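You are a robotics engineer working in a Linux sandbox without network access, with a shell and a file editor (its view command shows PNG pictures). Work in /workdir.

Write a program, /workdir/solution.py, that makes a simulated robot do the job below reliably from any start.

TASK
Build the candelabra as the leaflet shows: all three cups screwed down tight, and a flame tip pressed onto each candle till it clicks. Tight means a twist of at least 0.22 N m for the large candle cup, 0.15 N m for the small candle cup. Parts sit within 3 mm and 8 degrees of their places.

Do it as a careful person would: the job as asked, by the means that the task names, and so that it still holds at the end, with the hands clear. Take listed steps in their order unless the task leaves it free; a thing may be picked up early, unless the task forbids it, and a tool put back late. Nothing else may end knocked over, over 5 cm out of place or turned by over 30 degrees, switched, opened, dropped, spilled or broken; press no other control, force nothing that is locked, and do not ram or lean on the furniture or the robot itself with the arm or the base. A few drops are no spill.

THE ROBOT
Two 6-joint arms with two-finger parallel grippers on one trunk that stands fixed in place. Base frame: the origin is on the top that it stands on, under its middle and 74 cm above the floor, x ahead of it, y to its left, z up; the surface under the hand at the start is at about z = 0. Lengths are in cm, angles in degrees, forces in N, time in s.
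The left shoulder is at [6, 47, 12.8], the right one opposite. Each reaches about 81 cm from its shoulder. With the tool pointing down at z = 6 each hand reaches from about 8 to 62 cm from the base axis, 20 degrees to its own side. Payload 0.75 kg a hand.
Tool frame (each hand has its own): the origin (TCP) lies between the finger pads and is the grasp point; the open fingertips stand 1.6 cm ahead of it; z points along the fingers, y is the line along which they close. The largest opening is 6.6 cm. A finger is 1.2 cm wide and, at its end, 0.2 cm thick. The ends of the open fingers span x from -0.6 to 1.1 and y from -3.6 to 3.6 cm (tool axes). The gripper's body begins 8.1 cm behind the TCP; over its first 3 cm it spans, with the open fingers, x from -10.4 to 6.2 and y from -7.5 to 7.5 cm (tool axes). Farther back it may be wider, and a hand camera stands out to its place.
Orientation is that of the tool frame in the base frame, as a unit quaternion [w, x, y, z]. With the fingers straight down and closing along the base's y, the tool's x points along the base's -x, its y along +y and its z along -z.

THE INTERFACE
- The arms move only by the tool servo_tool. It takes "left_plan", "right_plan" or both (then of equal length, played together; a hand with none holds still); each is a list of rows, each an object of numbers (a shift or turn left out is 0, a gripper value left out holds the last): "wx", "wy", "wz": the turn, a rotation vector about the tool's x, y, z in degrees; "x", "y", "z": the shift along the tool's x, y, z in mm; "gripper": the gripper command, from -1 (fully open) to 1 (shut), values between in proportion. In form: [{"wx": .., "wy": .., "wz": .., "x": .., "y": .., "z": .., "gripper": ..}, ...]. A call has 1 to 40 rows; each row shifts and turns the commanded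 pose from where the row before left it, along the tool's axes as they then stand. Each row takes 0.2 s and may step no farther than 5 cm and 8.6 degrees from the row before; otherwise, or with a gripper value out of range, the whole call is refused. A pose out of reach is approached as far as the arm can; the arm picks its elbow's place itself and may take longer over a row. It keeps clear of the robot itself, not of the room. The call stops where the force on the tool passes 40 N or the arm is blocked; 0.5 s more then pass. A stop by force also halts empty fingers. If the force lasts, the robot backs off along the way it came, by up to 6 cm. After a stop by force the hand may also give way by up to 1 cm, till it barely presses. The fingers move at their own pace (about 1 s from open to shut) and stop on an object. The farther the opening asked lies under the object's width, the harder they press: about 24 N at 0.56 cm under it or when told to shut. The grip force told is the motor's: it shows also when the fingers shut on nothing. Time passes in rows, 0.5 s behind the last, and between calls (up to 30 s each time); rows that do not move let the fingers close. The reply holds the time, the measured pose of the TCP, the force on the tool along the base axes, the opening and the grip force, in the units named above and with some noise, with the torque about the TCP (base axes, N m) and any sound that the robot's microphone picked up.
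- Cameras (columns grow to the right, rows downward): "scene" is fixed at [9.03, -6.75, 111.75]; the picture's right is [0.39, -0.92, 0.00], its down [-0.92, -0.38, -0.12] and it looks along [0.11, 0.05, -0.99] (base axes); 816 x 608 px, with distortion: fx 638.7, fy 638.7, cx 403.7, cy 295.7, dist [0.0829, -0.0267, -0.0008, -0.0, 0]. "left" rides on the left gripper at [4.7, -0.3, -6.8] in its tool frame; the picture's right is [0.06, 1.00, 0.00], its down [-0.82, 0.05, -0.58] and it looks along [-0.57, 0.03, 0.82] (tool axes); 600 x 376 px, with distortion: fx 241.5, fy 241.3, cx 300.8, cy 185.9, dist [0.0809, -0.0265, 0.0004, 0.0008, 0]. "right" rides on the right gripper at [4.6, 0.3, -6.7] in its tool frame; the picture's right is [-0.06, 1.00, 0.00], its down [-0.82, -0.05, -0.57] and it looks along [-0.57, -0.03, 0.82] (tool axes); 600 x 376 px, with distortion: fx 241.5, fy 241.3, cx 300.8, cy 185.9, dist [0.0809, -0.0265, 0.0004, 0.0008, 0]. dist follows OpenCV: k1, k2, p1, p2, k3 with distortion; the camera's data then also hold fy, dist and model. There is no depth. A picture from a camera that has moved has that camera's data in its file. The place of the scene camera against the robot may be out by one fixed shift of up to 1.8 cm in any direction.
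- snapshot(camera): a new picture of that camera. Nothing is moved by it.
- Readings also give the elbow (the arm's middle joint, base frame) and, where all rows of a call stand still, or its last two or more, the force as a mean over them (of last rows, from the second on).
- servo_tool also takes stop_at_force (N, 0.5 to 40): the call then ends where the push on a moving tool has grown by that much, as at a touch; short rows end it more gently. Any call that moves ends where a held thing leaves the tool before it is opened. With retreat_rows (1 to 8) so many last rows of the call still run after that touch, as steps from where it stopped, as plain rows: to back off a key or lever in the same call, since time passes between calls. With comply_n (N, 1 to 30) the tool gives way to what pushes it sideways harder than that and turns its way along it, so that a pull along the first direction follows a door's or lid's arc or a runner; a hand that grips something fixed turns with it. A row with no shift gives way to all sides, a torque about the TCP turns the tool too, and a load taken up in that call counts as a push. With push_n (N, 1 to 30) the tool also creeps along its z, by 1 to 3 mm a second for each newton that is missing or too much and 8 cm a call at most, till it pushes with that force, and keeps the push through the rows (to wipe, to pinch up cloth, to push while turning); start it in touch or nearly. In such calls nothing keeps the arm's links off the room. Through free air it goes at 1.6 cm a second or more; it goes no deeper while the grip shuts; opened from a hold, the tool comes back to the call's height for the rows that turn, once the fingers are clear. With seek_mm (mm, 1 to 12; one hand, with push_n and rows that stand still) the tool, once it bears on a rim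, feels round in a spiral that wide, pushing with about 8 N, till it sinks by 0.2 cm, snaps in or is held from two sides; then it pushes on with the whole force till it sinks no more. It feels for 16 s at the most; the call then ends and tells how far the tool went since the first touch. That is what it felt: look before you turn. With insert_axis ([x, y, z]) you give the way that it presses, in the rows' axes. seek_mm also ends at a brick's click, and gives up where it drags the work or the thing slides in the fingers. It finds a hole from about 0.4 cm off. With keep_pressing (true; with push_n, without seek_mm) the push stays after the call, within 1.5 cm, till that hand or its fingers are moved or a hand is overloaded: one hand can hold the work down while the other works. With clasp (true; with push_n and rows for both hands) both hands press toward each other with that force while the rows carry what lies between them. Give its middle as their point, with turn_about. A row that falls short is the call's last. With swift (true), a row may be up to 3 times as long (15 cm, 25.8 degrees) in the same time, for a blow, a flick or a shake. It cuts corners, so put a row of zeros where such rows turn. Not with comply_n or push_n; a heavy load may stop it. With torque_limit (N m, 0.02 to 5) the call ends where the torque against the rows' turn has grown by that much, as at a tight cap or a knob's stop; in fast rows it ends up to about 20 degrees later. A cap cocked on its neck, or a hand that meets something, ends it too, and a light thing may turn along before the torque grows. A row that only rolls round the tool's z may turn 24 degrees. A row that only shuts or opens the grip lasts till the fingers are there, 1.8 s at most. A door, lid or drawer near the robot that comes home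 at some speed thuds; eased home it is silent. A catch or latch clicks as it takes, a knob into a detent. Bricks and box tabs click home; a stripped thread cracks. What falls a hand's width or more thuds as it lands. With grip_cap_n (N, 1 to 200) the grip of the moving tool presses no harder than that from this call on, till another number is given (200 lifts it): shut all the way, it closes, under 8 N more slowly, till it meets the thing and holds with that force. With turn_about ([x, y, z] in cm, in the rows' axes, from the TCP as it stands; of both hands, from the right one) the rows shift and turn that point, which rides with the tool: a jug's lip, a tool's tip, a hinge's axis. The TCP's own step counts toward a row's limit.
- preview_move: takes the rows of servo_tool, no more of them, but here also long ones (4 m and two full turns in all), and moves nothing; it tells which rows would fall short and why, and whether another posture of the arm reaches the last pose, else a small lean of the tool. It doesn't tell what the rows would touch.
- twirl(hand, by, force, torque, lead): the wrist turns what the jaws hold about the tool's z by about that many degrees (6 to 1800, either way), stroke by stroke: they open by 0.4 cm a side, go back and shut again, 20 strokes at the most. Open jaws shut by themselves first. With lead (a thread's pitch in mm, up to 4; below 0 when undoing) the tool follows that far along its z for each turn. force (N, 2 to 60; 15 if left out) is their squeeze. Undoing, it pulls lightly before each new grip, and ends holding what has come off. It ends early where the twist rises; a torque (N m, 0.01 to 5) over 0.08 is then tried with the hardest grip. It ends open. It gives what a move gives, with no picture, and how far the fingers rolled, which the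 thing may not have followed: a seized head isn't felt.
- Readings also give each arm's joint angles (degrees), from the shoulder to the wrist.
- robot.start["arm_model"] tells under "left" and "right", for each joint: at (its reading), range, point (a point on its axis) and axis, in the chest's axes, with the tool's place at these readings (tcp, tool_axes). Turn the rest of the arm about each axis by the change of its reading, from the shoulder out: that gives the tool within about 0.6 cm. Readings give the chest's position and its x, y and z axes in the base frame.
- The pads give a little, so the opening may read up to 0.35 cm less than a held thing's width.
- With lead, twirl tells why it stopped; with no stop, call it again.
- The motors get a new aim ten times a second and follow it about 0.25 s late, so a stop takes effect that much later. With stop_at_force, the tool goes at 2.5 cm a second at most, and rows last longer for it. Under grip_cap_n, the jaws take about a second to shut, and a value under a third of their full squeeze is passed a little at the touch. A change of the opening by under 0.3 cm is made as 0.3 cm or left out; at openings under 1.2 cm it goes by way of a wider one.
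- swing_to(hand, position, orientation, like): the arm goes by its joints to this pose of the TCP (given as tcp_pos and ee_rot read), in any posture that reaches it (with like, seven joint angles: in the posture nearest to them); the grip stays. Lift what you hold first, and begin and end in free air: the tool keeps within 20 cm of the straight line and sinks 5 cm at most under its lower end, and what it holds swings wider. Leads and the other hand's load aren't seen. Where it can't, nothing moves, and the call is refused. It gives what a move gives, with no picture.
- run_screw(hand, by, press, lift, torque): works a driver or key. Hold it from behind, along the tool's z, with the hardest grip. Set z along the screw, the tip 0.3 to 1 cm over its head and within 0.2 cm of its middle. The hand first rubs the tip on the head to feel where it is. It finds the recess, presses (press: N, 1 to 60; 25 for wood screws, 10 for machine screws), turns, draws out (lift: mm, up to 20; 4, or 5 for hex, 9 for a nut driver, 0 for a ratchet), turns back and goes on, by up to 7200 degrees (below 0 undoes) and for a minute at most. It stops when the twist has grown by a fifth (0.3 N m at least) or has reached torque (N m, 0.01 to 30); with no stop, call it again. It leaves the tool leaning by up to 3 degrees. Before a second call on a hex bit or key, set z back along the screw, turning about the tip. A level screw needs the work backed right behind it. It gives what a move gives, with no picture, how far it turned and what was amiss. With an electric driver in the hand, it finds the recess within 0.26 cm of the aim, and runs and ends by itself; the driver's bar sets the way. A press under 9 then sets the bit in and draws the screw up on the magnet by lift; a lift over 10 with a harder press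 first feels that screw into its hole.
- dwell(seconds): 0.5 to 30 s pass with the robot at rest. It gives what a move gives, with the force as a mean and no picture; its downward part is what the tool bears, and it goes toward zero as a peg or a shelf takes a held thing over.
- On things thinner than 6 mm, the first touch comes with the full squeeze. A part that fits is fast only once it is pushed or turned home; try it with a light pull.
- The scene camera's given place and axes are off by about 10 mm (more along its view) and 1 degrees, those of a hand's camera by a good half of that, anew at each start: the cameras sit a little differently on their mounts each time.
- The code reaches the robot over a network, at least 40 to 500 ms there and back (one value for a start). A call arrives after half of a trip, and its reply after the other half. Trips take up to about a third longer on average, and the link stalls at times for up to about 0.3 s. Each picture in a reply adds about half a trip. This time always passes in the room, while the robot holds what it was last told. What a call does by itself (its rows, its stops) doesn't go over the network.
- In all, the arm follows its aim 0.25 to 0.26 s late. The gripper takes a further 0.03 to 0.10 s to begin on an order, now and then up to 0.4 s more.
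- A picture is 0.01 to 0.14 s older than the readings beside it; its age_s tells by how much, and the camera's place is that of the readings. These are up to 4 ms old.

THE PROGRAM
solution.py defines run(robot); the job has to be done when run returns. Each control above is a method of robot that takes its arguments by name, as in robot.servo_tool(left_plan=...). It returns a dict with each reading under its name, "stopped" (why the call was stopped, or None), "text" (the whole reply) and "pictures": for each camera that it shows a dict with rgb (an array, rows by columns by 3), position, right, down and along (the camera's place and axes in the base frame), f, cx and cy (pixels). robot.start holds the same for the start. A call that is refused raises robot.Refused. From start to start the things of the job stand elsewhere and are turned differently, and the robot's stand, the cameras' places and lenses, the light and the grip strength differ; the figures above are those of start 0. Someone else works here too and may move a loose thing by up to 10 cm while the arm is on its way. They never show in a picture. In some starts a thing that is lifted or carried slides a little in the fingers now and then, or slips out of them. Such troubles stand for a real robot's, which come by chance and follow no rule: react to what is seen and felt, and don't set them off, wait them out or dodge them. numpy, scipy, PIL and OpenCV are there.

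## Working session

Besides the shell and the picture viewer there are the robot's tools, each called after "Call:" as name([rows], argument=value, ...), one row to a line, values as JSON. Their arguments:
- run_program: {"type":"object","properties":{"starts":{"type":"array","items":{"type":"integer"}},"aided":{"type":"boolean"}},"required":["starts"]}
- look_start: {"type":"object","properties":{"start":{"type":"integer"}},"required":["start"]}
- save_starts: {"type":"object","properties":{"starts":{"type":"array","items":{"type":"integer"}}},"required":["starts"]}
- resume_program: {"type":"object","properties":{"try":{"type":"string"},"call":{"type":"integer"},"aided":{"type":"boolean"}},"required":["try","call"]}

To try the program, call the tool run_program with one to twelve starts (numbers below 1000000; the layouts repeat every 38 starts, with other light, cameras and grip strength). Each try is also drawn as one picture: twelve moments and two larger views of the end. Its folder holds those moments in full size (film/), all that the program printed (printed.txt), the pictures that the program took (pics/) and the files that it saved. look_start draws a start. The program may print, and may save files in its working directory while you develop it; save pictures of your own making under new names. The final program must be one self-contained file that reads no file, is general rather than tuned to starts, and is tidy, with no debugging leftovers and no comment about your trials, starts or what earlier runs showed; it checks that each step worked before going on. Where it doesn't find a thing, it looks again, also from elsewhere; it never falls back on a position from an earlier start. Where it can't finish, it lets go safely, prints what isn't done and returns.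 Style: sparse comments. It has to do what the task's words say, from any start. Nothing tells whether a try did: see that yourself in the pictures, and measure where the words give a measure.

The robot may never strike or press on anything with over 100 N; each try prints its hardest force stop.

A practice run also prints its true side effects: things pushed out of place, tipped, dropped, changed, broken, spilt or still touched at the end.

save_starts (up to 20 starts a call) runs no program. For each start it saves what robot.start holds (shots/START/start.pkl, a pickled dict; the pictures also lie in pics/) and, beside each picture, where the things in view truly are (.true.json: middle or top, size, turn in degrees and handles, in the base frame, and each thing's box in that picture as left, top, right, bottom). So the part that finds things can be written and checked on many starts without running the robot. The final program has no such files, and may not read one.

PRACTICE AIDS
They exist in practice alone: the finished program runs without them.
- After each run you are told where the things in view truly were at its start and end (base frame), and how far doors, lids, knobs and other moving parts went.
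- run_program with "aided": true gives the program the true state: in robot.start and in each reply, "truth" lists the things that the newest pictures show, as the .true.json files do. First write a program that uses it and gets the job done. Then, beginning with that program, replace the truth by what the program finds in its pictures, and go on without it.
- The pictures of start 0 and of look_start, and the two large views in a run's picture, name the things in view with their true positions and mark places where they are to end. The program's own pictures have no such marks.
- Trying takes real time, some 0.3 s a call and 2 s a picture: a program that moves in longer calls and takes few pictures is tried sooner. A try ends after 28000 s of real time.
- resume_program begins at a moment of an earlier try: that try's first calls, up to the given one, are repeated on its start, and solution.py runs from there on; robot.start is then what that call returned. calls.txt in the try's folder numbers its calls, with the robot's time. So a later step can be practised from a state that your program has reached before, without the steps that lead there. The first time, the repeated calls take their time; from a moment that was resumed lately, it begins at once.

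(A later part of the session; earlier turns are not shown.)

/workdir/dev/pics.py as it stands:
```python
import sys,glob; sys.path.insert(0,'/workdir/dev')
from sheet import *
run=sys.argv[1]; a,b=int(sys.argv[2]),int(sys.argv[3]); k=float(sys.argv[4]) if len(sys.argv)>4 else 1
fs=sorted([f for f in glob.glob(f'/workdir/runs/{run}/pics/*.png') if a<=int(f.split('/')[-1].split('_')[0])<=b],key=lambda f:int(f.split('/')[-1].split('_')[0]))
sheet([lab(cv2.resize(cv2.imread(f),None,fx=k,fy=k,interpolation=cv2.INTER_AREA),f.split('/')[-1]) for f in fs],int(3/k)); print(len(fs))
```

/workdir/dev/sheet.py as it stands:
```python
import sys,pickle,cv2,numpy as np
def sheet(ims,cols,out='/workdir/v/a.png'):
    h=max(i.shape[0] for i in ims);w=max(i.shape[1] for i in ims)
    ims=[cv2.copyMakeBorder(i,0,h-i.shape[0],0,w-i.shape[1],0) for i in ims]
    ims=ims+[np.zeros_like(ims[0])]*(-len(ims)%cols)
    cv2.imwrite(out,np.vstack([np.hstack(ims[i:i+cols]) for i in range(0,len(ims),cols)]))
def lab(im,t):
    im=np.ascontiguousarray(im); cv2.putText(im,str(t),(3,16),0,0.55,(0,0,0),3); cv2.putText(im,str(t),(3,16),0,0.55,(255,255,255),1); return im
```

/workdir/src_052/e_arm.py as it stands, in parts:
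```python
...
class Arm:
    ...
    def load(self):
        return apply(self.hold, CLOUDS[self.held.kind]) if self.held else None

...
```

View /workdir/v/a.png

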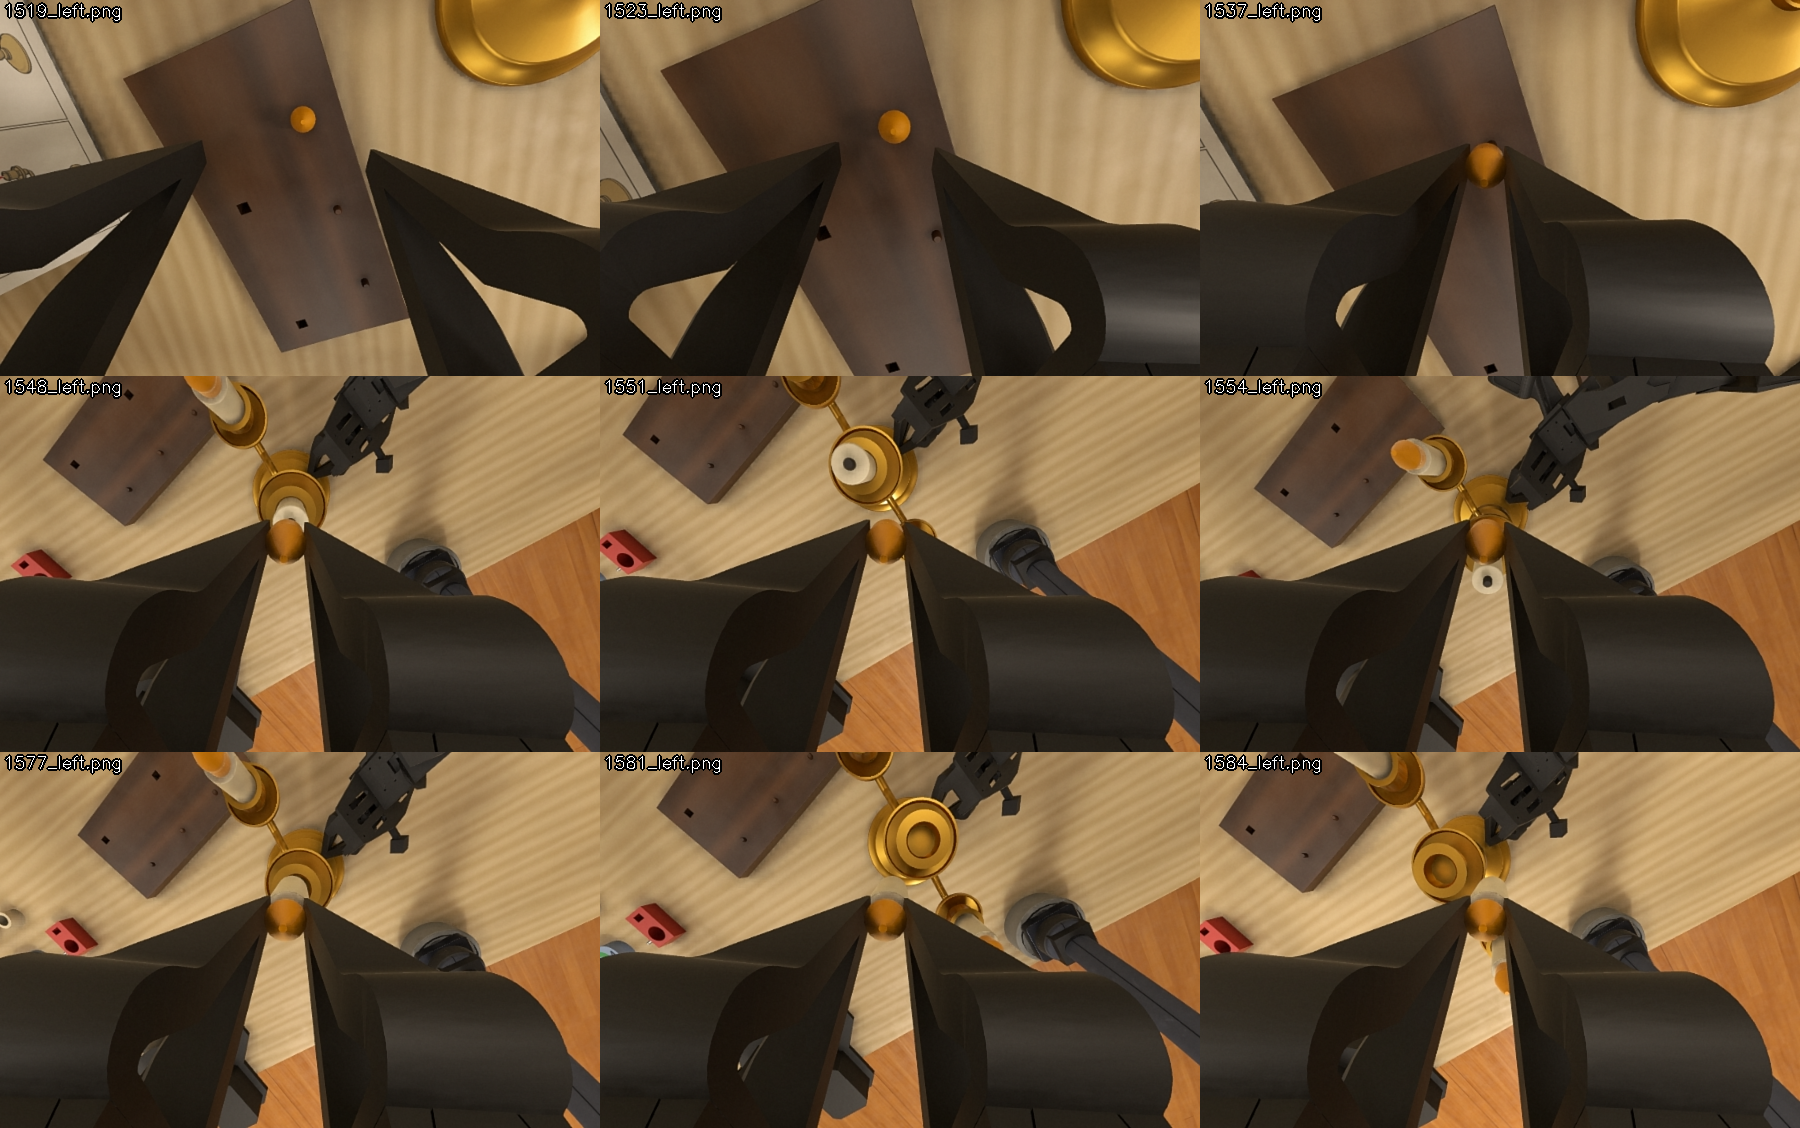

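```bash
cd /workdir; ls runs/052_start208/pics | grep png | sort -n | tail -32 | tr '\n' ' '; echo; awk '$1>1590' runs/052_start208/calls.txt | tr '\n' ';' | sed 's/ s servo_tool//g' | cut -c1-2500
```

```text
1656_right.png 1658_right.png 1660_right.png 1662_right.png 1666_right.png 1673_right.png 1675_right.png 1677_right.png 1679_right.png 1689_right.png 1691_right.png 1693_right.png 1695_right.png 1699_right.png 1707_right.png 1709_right.png 1712_right.png 1714_right.png 1725_right.png 1727_right.png 1729_right.png 1731_right.png 1735_right.png 1744_right.png 1746_right.png 1748_right.png 1750_right.png 1761_right.png 1763_right.png 1765_right.png 1767_right.png 1771_right.png 
1591 2355.4 s snapshot;1592 2364.4;1593 2364.5 s snapshot;1594 2365.9;1595 2367.3;1596 2368.7;1597 2368.8 s snapshot;1598 2370.5;1599 2371.5;1600 2372.7;1601 2373.9;1602 2374.9;1603 2380.0;1604 2380.1 s snapshot;1605 2383.2;1606 2383.3 s snapshot;1607 2386.2;1608 2386.3 s snapshot;1609 2391.2;1610 2391.3 s snapshot;1611 2392.7;1612 2394.5;1613 2395.9;1614 2396.9;1615 2398.7;1616 2399.7;1617 2400.6;1618 2401.6;1619 2404.4;1620 2404.5 s snapshot;1621 2407.6;1622 2407.7 s snapshot;1623 2410.6;1624 2410.7 s snapshot;1625 2419.8;1626 2419.9 s snapshot;1627 2421.2;1628 2422.8;1629 2424.5;1630 2424.6 s snapshot;1631 2426.3;1632 2427.3;1633 2428.5;1634 2429.5;1635 2430.3;1636 2431.3;1637 2436.4;1638 2436.5 s snapshot;1639 2439.6;1640 2439.7 s snapshot;1641 2442.6;1642 2442.7 s snapshot;1643 2447.6;1644 2447.7 s snapshot;1645 2449.0;1646 2450.8;1647 2452.4;1648 2453.4;1649 2455.0;1650 2456.0;1651 2456.8;1652 2457.6;1653 2458.7;1654 2461.5;1655 2461.6 s snapshot;1656 2464.8;1657 2464.9 s snapshot;1658 2467.8;1659 2467.9 s snapshot;1660 2477.0;1661 2477.1 s snapshot;1662 2478.4;1663 2479.8;1664 2481.2;1665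 2481.3 s snapshot;1666 2482.8;1667 2483.8;1668 2485.2;1669 2486.3;1670 2487.1;1671 2487.9;1672 2489.8;1673 2495.0;1674 2495.1 s snapshot;1675 2498.2;1676 2498.3 s snapshot;1677 2501.2;1678 2501.3 s snapshot;1679 2506.1;1680 2506.2 s snapshot;1681 2507.6;1682 2509.4;1683 2510.8;1684 2511.8;1685 2513.4;1686 2514.6;1687 2515.5;1688 2516.4;1689 2517.4;1690 2520.3;1691 2520.4 s snapshot;1692 2523.5;1693 2523.6 s snapshot;1694 2526.5;1695 2526.6 s snapshot;1696 2535.1;1697 2535.2 s snapshot;1698 2536.5;1699 2537.9;1700 2539.6;1701 2539.7 s snapshot;1702 2540.6;1703 2542.0;1704 2543.5;1705 2544.5;1706 2546.7;1707 2547.7;1708 2548.7;1709 2549.7;1710 2555.4;
```

View /workdir/runs/052_start208/film.png

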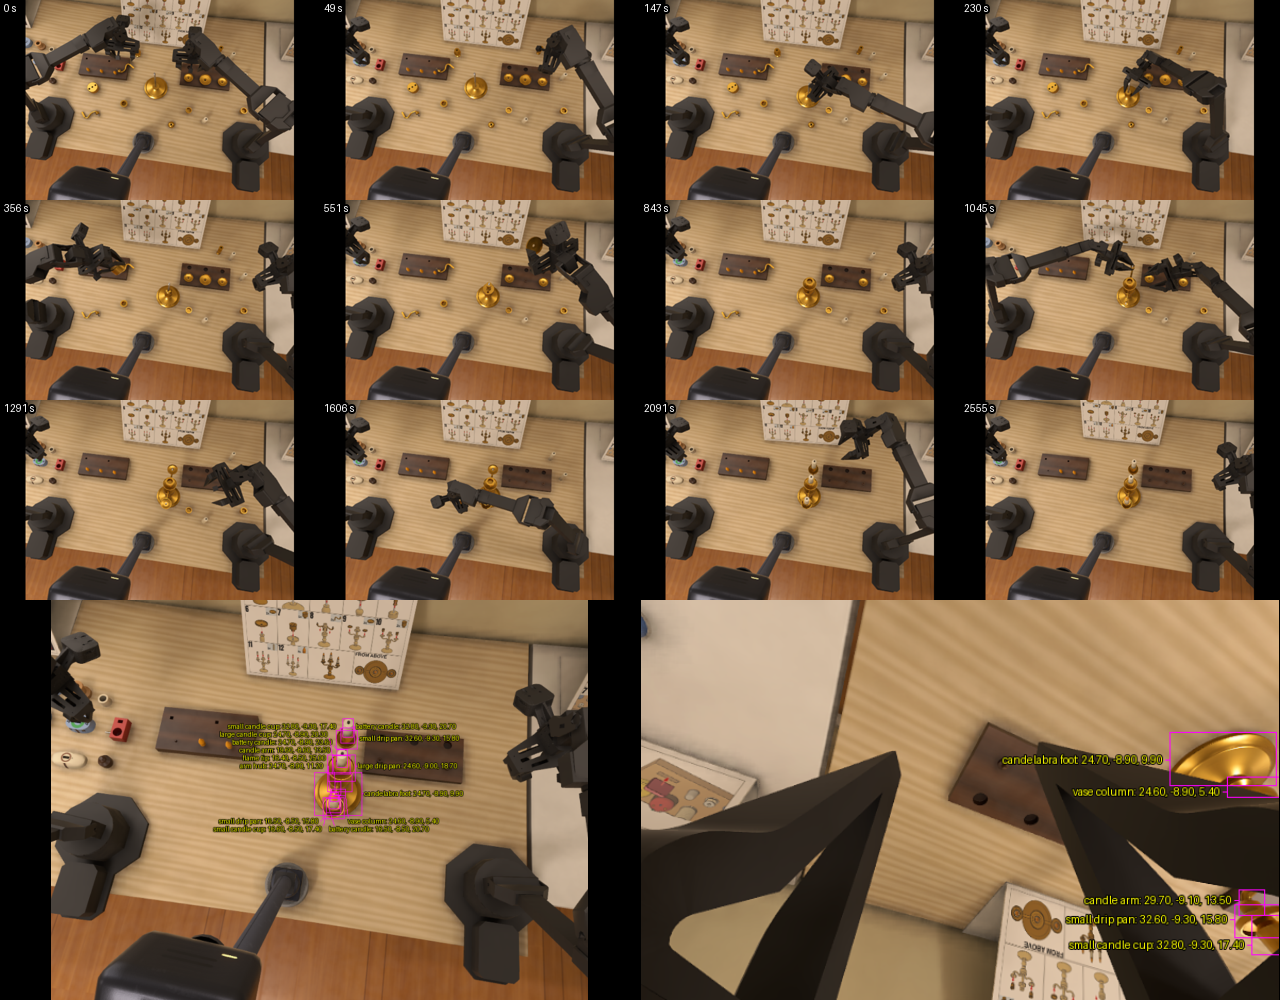

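```bash
cd /workdir; python3 dev/pics.py 052_start208 1725 1771 0.75; for n in 1731 1735 1750 1767 1771; do python3 -c "
import json; j=json.load(open('runs/052_start208/pics/${n}_right.json')); print($n,j['position'],j['along'],j['right'])"; done; python3 -c "
import json,glob
for f in glob.glob('shots/18/*scene*.true.json')+glob.glob('shots/18/pics/*left*.true.json'):
    j=json.load(open(f)); print(str(j)[:0]); print([ (t['name'],t.get('centre')) for t in (j if isinstance(j,list) else j['things']) if 'flame' in t['name']])"; ls runs/052_start208/pics | grep png | sort -n | awk -F_ '$1>1440 && $1<1660' | tr '\n' ' '
```

```text
14
1731 [55.73, -21.08, 17.76] [-0.02, 0.0366, -0.9991] [0.6623, -0.7481, -0.0407]
1735 [56.5, -20.95, 15.44] [-0.0165, 0.0445, -0.9989] [0.6462, -0.7619, -0.0446]
1750 [48.76, -23.57, 13.09] [0.8442, 0.4345, -0.3138] [-0.4432, 0.8952, 0.0472]
1767 [57.74, -19.36, 18.55] [-0.1102, -0.1234, -0.9862] [0.8309, -0.5559, -0.0232]
1771 [57.39, -17.73, 15.59] [-0.1109, -0.1094, -0.9878] [0.8315, -0.5546, -0.0319]

[]
1457_right.png 1460_right.png 1464_right.png 1470_right.png 1472_right.png 1474_right.png 1476_right.png 1478_right.png 1483_right.png 1485_right.png 1487_right.png 1489_right.png 1491_right.png 1493_right.png 1495_right.png 1497_right.png 1500_right.png 1502_right.png 1504_right.png 1506_right.png 1510_right.png 1520_right.png 1522_right.png 1524_right.png 1526_right.png 1530_right.png 1539_right.png 1541_right.png 1543_right.png 1547_left.png 1551_left.png 1565_left.png 1577_left.png 1580_left.png 1583_left.png 1609_right.png 1613_right.png 1620_right.png 1622_right.png 1624_right.png 1626_right.png 1630_right.png 1640_right.png 1642_right.png 1644_right.png 1646_right.png 1656_right.png 1658_right.png 
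```

View /workdir/v/a.png

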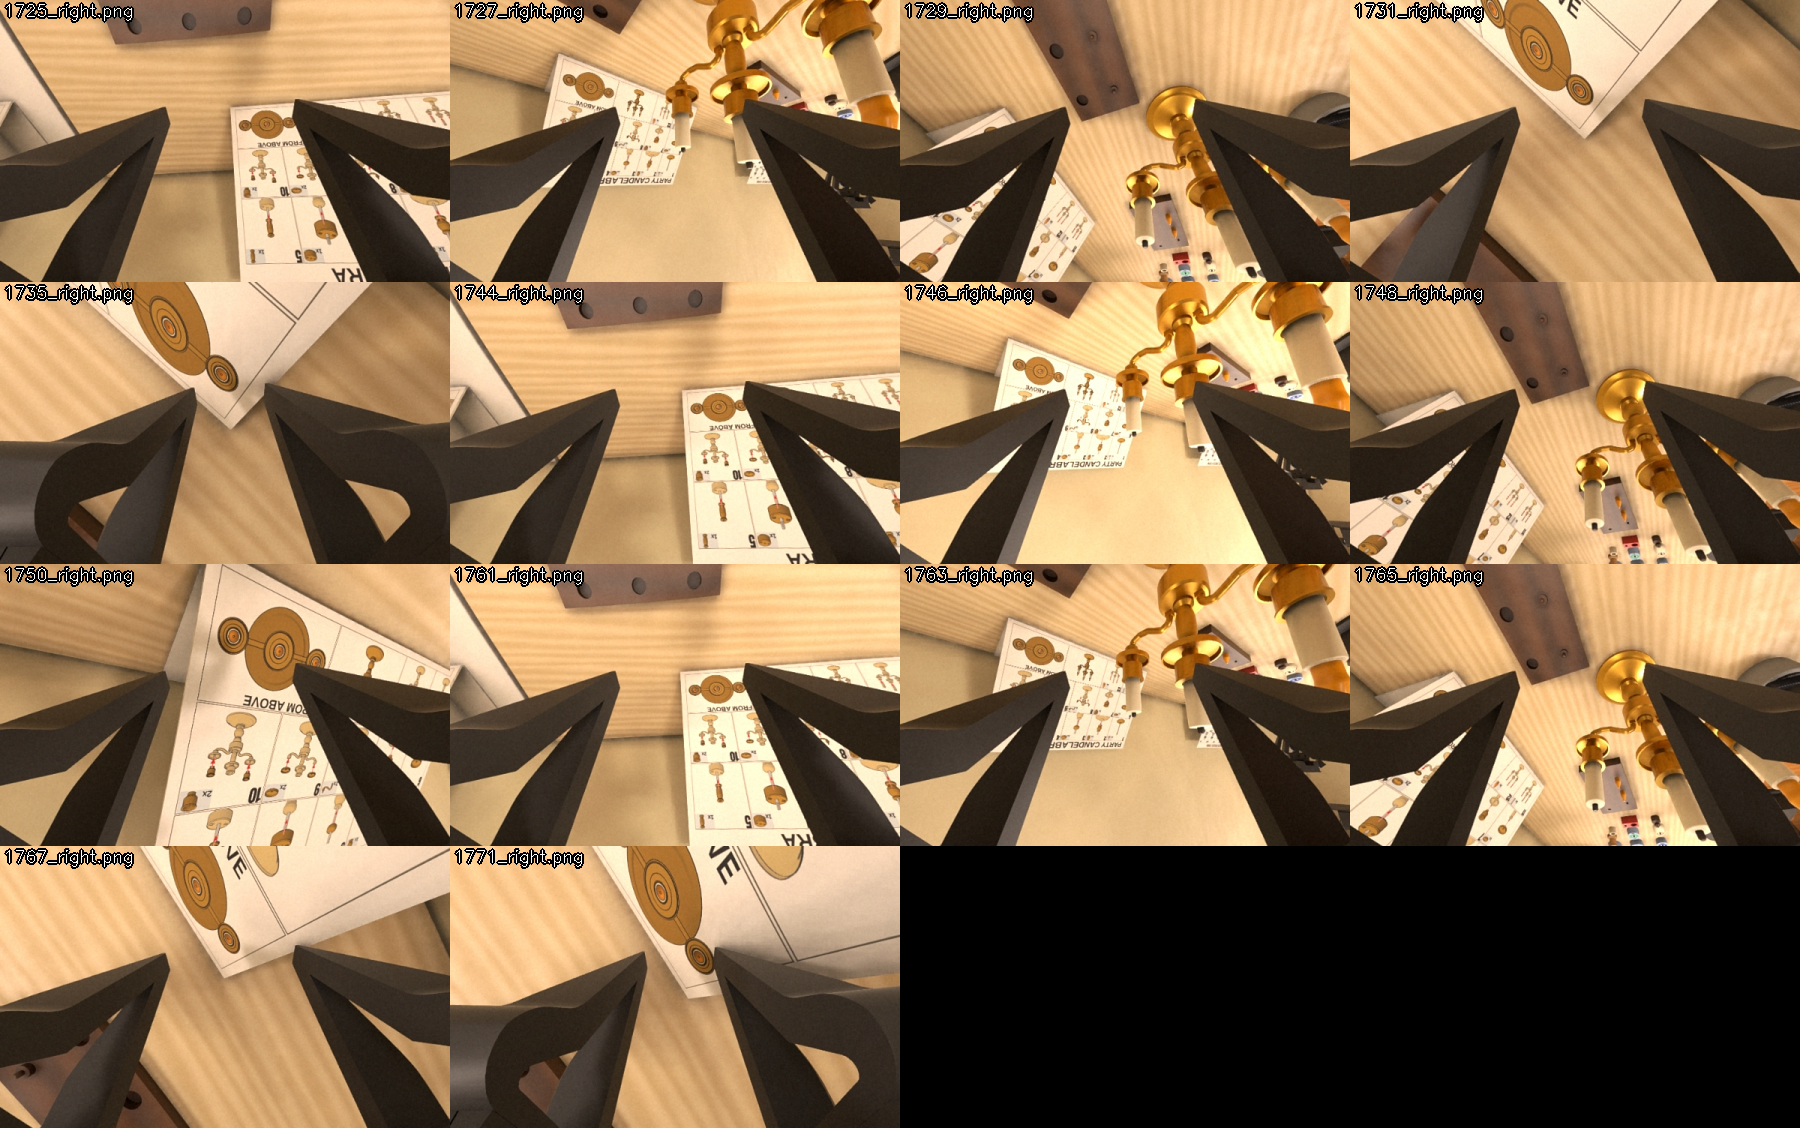

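```bash
cd /workdir && wc -l src/*.py && cat src/l_build.py
```

```text
    96 src/a_geom.py
   127 src/b_shapes.py
    66 src/c_parts.py
   231 src/d_vision.py
   314 src/e_arm.py
   119 src/f_plan.py
   337 src/g_find.py
   214 src/h_bench.py
   130 src/i_grasp.py
   183 src/j_skills.py
   181 src/k_fetch.py
   391 src/l_build.py
  2389 total
# ---------------------------------------------------------------- building

# Per step: the kind, the index in the work of the part that carries it, its place there,
# how far over that place it meets its seat, and how far it may be left to slide by itself.
Step = collections.namedtuple('Step', 'kind host place lead fall', defaults=[0])
ROD, PITCH = 19.7, 0.125
STEPS = [Step(kind, 0, shift(z * Z), ROD - z, fall) for kind, z, fall in
         (('vase', 3, 5), ('bead', 7.8, 4), ('hub', 9.8, 3), ('upper column', 12.55, 0), ('large pan', 18.15, 0),
          ('large cup', 18.53, 0))]
STEPS += [Step('arm', 3, turn(Z * a) @ shift((SOCKET, 0, 0.3)), 2.45) for a in (0, 180)]
STEPS += [Step(kind, host, shift((STUD, 0, z)), 6.63 - z) for kind, z in (('small pan', 5.21), ('small cup', 5.59))
          for host in (7, 8)]
STEPS += [Step('candle', host, shift(1.62 * Z), 1.78, 0.3) for host in (11, 12, 6)]
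STEPS += [Step('flame', host, shift(6.15 * Z), 0.57) for host in (13, 14, 15)]
BRACED = ('large cup', 'small pan', 'small cup', 'flame')
TORQUES = {'large cup': 0.22, 'small cup': 0.15}
PLAY = {'arm': (0.04, 1, 1.5), 'candle': ((0.1, 0.1, 0.03), 1, 0)}


def heading_at(y):
    return -4 * np.sign(y)


class Builder(Fetcher):
    def choose_site(self, foot):
        """Where the candelabra is to stand, its arms along x, so that both hands reach it and few parts are in the way."""
        options = []
        for x, y in [foot.pose[:2, 3], *corners(range(18, 29), [*range(-14, -5), *range(6, 15)])]:
            site = shift((x, y, 0)) @ turn(Z * heading_at(y))
            if cKDTree(self.fixed[:, :2]).query(footprint(site)[:, :2])[0].min() > 1:
                cost = len(self.in_the_way(site, foot)) + (abs(x - 23) / 3) ** 3 + (abs(abs(y) - 10) / 3.5) ** 3 + 0.5 * (y > 0)
                options.append((cost + min(self.haul(arm, foot.pose[:3, 3], site[:3, 3]) for arm in self.arms), site))
        return min(options, key=first)[1]

    def haul(self, arm, start, end):
        """The cost of having this arm carry the foot."""
        way, spans = norm((end - start)[:2]), (arm.span(start), arm.span(end))
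        inward = spans[0] > arm.radius and spans[1] < spans[0] + 0.5
        return way and 0.5 + way / 30 + 9 * inward + max(0, max(spans) - 57) / 3

    def in_the_way(self, site, foot):
        tree = cKDTree(footprint(site)[:, :2])
        return [part for part in self.loose() if part is not foot and part.cloud()[:, 2].min() < 1
                and tree.query(part.cloud()[:, :2])[0].min() < 1.8]

    def prepare(self):
        """Clears the site and stands the foot on it."""
        foot = self.stock('foot')[0]
        self.site = self.choose_site(foot)
        note('site', self.site[:3, 3], foot.pose[:3, 3], [p.kind for p in self.in_the_way(self.site, foot)])
        for part in sorted(self.in_the_way(self.site, foot), key=lambda p: -p.centre[2]):
            self.put_aside(part)
        if norm(foot.pose[:2, 3] - self.site[:2, 3]) > 1:
            self.set_down(self.fetch([foot], Seat(resting('foot', self.site[:3, 3]))))
        self.site = placed(self.site, foot.pose[:3, 3] * [1, 1, 0])
        foot.chain = [Var(level(self.site), (0.4, 0.4, 0.15), (0.5, 0.5, 2)), shift(-WAIST * Z)]
        self.work = [foot]

    def stock(self, kind):
        if not self.loose(kind):
            self.search(kind)
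        if not self.loose(kind):
            raise Trouble(f'no {kind} is to be found')
        return self.loose(kind)

    def seat(self, step):
        place = self.work[step.host].pose @ step.place
        if step.kind == 'arm':
            return Seat([place], step.lead + 1, styles=['arm'])
        if step.kind == 'hub':
            return Seat([place @ turn(Z * a) for a in (-5, 0, 5, 175, 180, 185)], step.lead + 2.5, step.fall, TILTS[:4])
        return Seat([place @ spin for spin in SPINS], step.lead + 2.5, step.fall, (0,) if step.kind in TORQUES else TILTS)

    def bring(self, step):
        """Fetches a part and starts it on its seat."""
        host = self.work[step.host]
        plan = self.fetch(self.stock(step.kind), self.seat(step))
        arm, place = plan.arm, inv(host.pose) @ plan.pose
        self.focus = plan.pose[:3, 3]
        (self.plug if step.kind == 'arm' else self.thread)(plan, host, place @ shift(step.lead * Z))
        arm.way_out = []
        self.work.append(arm.held)
        arm.held.mount(host, place, *PLAY.get(step.kind, (0.03, 0.4, 0)))
        return arm, plan.fall

    def brace(self, arm, load):
        """Holds the foot down with shut fingertips, away from the point where the other hand works."""
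        foot, options = self.work[0].pose[:3, 3], []
        busy = np.vstack([pillar(*load[:2], 4, load[2], load[2] + 7), pillar(*load[:2], 10, load[2] + 7, load[2] + 18)])
        still = Space(arm, self.obstacles(self.work[0]), 0)
        moving = Space(arm, np.vstack([busy, self.other(arm).cloud()]), 0)
        for spot in foot + ring(3.9, 1.72, 1.4):
            for aside, tilt, roll in itertools.product((-35, 0, 35), (25, 35, 45), range(0, 360, 45)):
                T = placed(pointing(bearing(foot - spot) + aside, tilt, roll), spot) @ shift(-1.6 * Z)
                cost = 0.04 * (spot - foot)[:2] @ (load - foot)[:2] + (tilt / 45) ** 2
                options += [(cost + strain(q) + 3 * (q[4] < 0), T, q) for q in arm.solutions(T)]
        best = np.inf, None, None
        for cost, T, q in sorted(options, key=first):
            if cost + 1.5 > best[0]:
                break
            above = shift(2.5 * Z) @ T
            room = min(still.gaps(T)[1], *still.gaps(above), still.forearm_gap(q), min(moving.gaps(above)) - 1,
                       moving.forearm_gap(q) - 2)
            if room > 1 and cost + 4.5 / min(room, 3) < best[0]:
                best = cost + 4.5 / min(room, 3), T, q
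        _, T, q = best
        if T is None:
            raise Trouble(f'the {arm.name} hand finds no place to hold the foot down')
        arm.grip(0)
        self.go(arm, arm.posture(shift(2.5 * Z) @ T, q))
        arm.way_out = [shift(2.5 * Z) @ T]
        arm.creep(T, -Z, (1.7, 1, 0.5, 0.2, 0), 1.6 * Z)
        arm.press(-Z, 10, 15, keep_pressing=True)
        note('braced', arm, best[0], T, q)

    def sight_seat(self, arm, host, mouth):
        """Measures the held part against its seat from two sides. Returns the level direction of view."""
        self.check_hold(arm)
        point, sights = (host.pose @ mouth)[:3, 3], []
        for T in self.viewpoints(arm, shift(2.5 * Z) @ host.pose @ mouth @ inv(arm.hold), point):
            arm.slide(T)
            sights.append(self.look(arm))
        self.check_hold(arm, sights[-1])
        self.gauge(arm, sights, point)
        return unit(sum(point - sight.pose[:3, 3] for sight in sights) * [1, 1, 0])

    def thread(self, plan, host, mouth):
        """Starts a round part on its rod, or in its cup; a flame goes right home."""
        arm, flame = plan.arm, plan.arm.held.kind == 'flame'
        self.go(arm, arm.posture(shift(2.5 * Z) @ host.pose @ mouth @ inv(arm.hold), plan.put))
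        if arm.held.kind in BRACED:
            self.brace(self.other(arm), (host.pose @ mouth)[:3, 3])
        for nudge in (0, 0.2, -0.2, 0):
            target = shift(nudge * self.sight_seat(arm, host, mouth)) @ host.pose @ mouth
            goal, way, point = target @ inv(arm.hold), -target[:3, 2], arm.hold[:3, 3]
            sway = arm.sway(goal, way, point)
            arm.slide(shift(-2.5 * way) @ placed(turn(2.5 * sway) @ target, target[:3, 3]) @ inv(arm.hold))
            arm.way_out = [arm.pose]
            depth = -arm.creep(goal, way, np.r_[2.15, 1.8, 1.5, np.arange(1.2, -0.81, -0.25)], point, 0.3, 0.4, sway)
            note('entered', arm, depth)
            if depth < (0.5 if flame else 0.3) and not self.link.clicks:
                note('reply', arm.press(way, 5, seek_mm=4))
                depth = -arm.error(goal, point)[0] @ way
                note('entered', arm, depth)
            if self.snap(arm, depth) if flame else depth >= 0.3:
                return
            self.back_out(arm)
        raise Trouble(f'the {arm.held.kind} does not go on')

    def snap(self, arm, depth):
        """Presses a flame that has started on its wick, harder and harder. True once it has clicked."""
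        for force in (8, 14, 20, 26):
            if depth > 0.25 and not self.link.clicks:
                note('reply', arm.press(-Z, force, 6))
                note('entered', arm, force)
        return self.link.clicks > 0

    def plug(self, plan, hub, mouth):
        """Starts a candle arm's peg in its socket: in from the side, under the pan, with the other hand watching."""
        arm, watcher = plan.arm, self.other(plan.arm)

        def tool(out, up):
            return hub.pose @ mouth @ shift((out, 0, up)) @ inv(arm.hold)

        def watch(unlike):
            patch = np.vstack([corners((-0.4, 0.4), (-0.4, 0.4), (0.1, 1, 2.5)), ring(2.6, 0.1, 2) - SOCKET * X])
            swept = [apply(tool(0, up) @ inv(arm.pose), arm.cloud()) for up in (0.8, -2.4)]
            self.go(watcher, self.vantage(watcher, apply(hub.pose @ mouth, patch), swept, unlike))

        def measure(*earlier):
            sights = [self.look(arm), self.look(watcher), *earlier]
            self.check_hold(arm, sights[0])
            self.gauge(arm, sights, (hub.pose @ mouth)[:3, 3])
            return twist(inv(hub.pose @ mouth) @ arm.pose @ arm.hold)

        self.go(arm, arm.posture(tool(3.5, 1.1), plan.put))
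        watcher.grip(WIDEST)
        watch(apply(hub.pose @ mouth, 9 * X))
        measure()
        arm.way_out = [tool(0.3, 0.9), tool(3.5, 1.1)]
        arm.slide(tool(1.5, 1.1), pace=0.7)
        for count in range(4):
            arm.slide(tool(0.1, 1.1), 0.15, 0.5)
            earlier = [self.look(watcher)] if count else []
            if earlier:
                watch(earlier[0].pose[:3, 3])
            note('peg', measure(*earlier))
            point = arm.hold[:3, 3]
            arm.creep(tool(0, 0), -Z, (0.7, 0.6, 0.5, 0.4, 0.3, 0.15, 0, -0.2, -0.4, -0.6), point, 0.1, 0.3)
            for _ in range(3):
                peg = measure()
                note('peg', peg)
                note('entered', arm, -peg[2])
                if peg[2] < -0.3 and norm(peg[:2]) < 0.25 and norm(peg[3:5]) < 4:
                    return
                if norm(peg[:2]) > 0.4 or norm(peg[3:]) > 6:
                    break
                point = arm.hold[:3, 3]
                arm.feel(tool(0, 0), point)
                arm.creep(tool(0, 0), -Z, arm.error(tool(0, 0), point)[0] @ -Z - np.array([0.15, 0.3, 0.5]), point, 9, 0.1)
            arm.creep(shift(0.9 * Z) @ arm.pose, Z, (0.7, 0.5, 0.25, 0, 0), point)
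        raise Trouble('the peg does not go into its socket')

    def back_out(self, arm):
        while arm.way_out:
            arm.slide(arm.way_out.pop(0), pace=0.7)

    def skew(self, part):
        """How far a hub is turned from the way in which both hands reach its sockets."""
        return (part.kind == 'hub') * wrap(2 * (bearing(part.pose[:, 0]) - heading_at(self.site[1, 3]))) / 2

    def take_again(self, step, part):
        """Grips a part that is on its seat but not yet home; a hub is also turned the right way."""
        seat = Seat([part.pose @ turn(-Z * self.skew(part))], 0, 0, self.seat(step).tilts, styles=[part.kind])
        plan = cheapest(self.choosers(part), part.pose, seat)
        if plan is None:
            raise Trouble(f'neither hand can take the {part.kind} where it sits')
        self.take(plan, part)
        if step.kind == 'hub':
            self.lower(plan.arm, part.pose @ turn(-Z * self.skew(part)), [0.1] * 10, -1)
        if step.kind in BRACED:
            self.brace(self.other(plan.arm), part.pose[:3, 3])
        return plan.arm, step.fall and 1

    def height(self, arm, step):
        """How far the held part is over its place."""
        return (inv(self.work[step.host].pose @ step.place) @ arm.pose @ arm.hold)[2, 3]

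    def slide_home(self, arm, step, fall):
        place = self.work[step.host].pose @ step.place
        place = placed(aligned(arm.pose @ arm.hold, place[:3, 2]), place[:3, 3]) if step.kind != 'arm' else place
        for lean in (1, 1.5, 2, 2, 2.5, 2.5):
            if self.height(arm, step) < fall + 0.2:
                return
            heights = np.r_[np.arange(self.height(arm, step) - 0.6, fall + 0.5, -0.6), fall + 0.25, fall + 0.05]
            if self.lower(arm, place, heights, 99, 0.6 if step.host else 1.0, 0.3) > fall + 0.2:
                note('stuck', self.height(arm, step), arm.link.readings[arm.name + '_force'])
                arm.rock(apply(arm.hold, Z), lean)
            note('down', self.height(arm, step))

    def regrip(self, arm, axis):
        """Lets go of the cup, turns the wrist back, and grips again on the cup's axis."""
        arm.grip(gape(arm.held.kind, 1.4))
        arm.roll(-150 - arm.joints[5], 20)
        goal = placed(aligned(arm.pose, -Z), axis)
        for _ in range(5):
            gap, angle = arm.error(goal, Z)
            if norm(gap[:2]) < 0.08 and abs(gap[2]) < 0.2:
                break
            arm.push(0.7 * gap, 0.4 * angle)
        note('regrip', 10 * gap, angle)
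        arm.grip(0)
        if not arm.holds(arm.held):
            raise Trouble(f'the fingers missed the {arm.held.kind}')

    def tighten(self, arm, needed):
        """Turns on by little steps. True once the wrist's torque is well over what is needed, or stays over it."""
        torques = [0]
        while len(torques) < 30 and arm.joints[5] < 168:
            arm.roll(2, 3)
            torques.append(arm.torque)
            note('fine', arm, needed)
            if min(torques[-2:]) > needed + 0.14 or sum(torque > needed + 0.06 for torque in torques) >= 12:
                arm.roll(-2, 3)
                return True
        return False

    def screw(self, arm, step):
        """Turns the held cup down, stroke by stroke, until it takes its torque beyond the wrist's own friction."""
        idle, turned = [], 0
        for _ in range(10):
            start = arm.joints[5]
            if start < 120 and arm.roll(150 - start, 12 if turned < 950 else 6, 0.25, torque_limit=0.1):
                idle.append(arm.torque)
            elif start < 120 and self.tighten(arm, TORQUES[step.kind] + np.median(idle or [0.15])):
                arm.held.fast = True
                return
            turned += arm.joints[5] - start
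            note('stroke', turned, idle)
            height = GRIPS[step.kind].point[2] + 0.8 + max(0, 0.45 - turned * PITCH / 360)
            self.regrip(arm, apply(self.work[step.host].pose @ step.place, height * Z))
        raise Trouble(f'the {step.kind} does not get tight')

    def inspect(self, arm, step, part, unlike=None):
        """How far over its place a part shows, or None if it does not show there."""
        link = part.chain[-1]
        link.T = link.prior = nominal = placed(link.prior, step.place[:3, 3])
        patch = apply(part.pose, CLOUDS[part.kind].clip(None, [99, 99, 2.5 + 4 * (part.kind == 'arm')])[::7])
        if self.space(arm).room(arm.joints) > 2:
            arm.grip(WIDEST)
        self.go(arm, self.vantage(arm, part.centre + 1.3 * (patch - part.centre), unlike=unlike))
        arm.grip(WIDEST)
        sight, best = self.look(arm), (0, nominal)
        with spreads([link], np.array([1, 1, 10, 2, 2, 1])):
            for height in np.arange(0, step.lead, 0.5):
                link.T = link.prior = nominal @ shift(height * Z)
                best = max(best, (self.gauge(arm, [sight], part.centre, part).get(part, 0), link.T), key=first)
                if best[0] > 0.55:
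                    break
        score, link.T = best
        link.prior, error = nominal, twist(inv(nominal) @ link.T)
        note('confirm', part, score, error)
        return error[2] if score > 0.4 else None

    def is_home(self, arm, step, part):
        """Looks whether a part sits in its place, and looks again from another side if it seems not to."""
        if step.kind in ('hub', *TORQUES):
            self.overlook(arm)
        heights = []
        for count in range(2):
            height = self.inspect(arm, step, part, arm.last_sight.pose[:3, 3] if count else None)
            if height is not None and height < 0.22:
                return part.fast if step.kind in TORQUES else abs(self.skew(part)) < 13
            if height is not None:
                heights.append(part.chain[-1].T)
        if not heights:
            self.work.remove(part)
            self.parts.remove(part)
            raise Trouble(f'the {part.kind} is not on its seat')
        part.chain[-1].T = part.chain[-1].prior = heights[-1]
        return False

    def fit(self, number):
        """Does one step of the leaflet, or what is left of it."""
        step, arm = STEPS[number - 1], self.arms[int(self.site[1, 3] < 0)]
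        self.link.clicks = 0
        if len(self.work) == number:
            arm, fall = self.bring(step)
        elif step.kind == 'flame' or self.is_home(arm, step, self.work[number]):
            return
        else:
            arm, fall = self.take_again(step, self.work[number])
        if step.kind in TORQUES:
            self.screw(arm, step)
        elif step.kind != 'flame':
            self.slide_home(arm, step, fall)
        self.release(arm)
        self.back_out(self.other(arm))
        self.rest(self.other(arm))
        if step.kind != 'flame' and not self.is_home(arm, step, self.work[number]):
            raise Trouble(f'the {step.kind} is not yet home')

    def let_go(self):
        """Empties the hands without dropping anything, and draws them back."""
        for arm in sorted(self.arms, key=lambda arm: not arm.held):
            arm.forget_aim()
            if arm.held in self.work:
                self.release(arm)
            elif arm.held and arm.opening < max(0.3, GRIPS[arm.held.style].width - 0.9):
                self.parts.remove(arm.held)
                arm.held = None
            elif not arm.held and arm.way_out and arm.opening > 0.3:
                arm.grip(min(arm.opening + 1.5, WIDEST))
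            self.back_out(arm)
        for arm in self.arms:
            if arm.held:
                self.rest(self.other(arm))
                self.put_aside(arm.held, arm)

    def attempt(self, action, *arguments):
        for count in range(10):
            try:
                if count:
                    self.let_go()
                    self.search()
                return action(*arguments)
            except Trouble as trouble:
                print(f'Trouble: {trouble}.')
                note('trouble', self, trouble)
        raise Trouble('it went wrong too often')


def run(robot):
    builder, done = Builder(robot), 0
    try:
        builder.survey()
        note('checkpoint', builder, 'survey')
        builder.attempt(builder.prepare)
        for number in range(1, len(STEPS) + 1):
            note('checkpoint', builder, 'step')
            builder.attempt(builder.fit, number)
            done = number
    except Trouble as trouble:
        print(f'Giving up: {trouble}. Not fitted: {", ".join(step.kind for step in STEPS[done:])}.')
        with contextlib.suppress(Trouble):
            builder.let_go()
    for arm in builder.arms:
        with contextlib.suppress(Trouble):
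            builder.rest(arm)
    if done == len(STEPS):
        print('The candelabra is built.')
```

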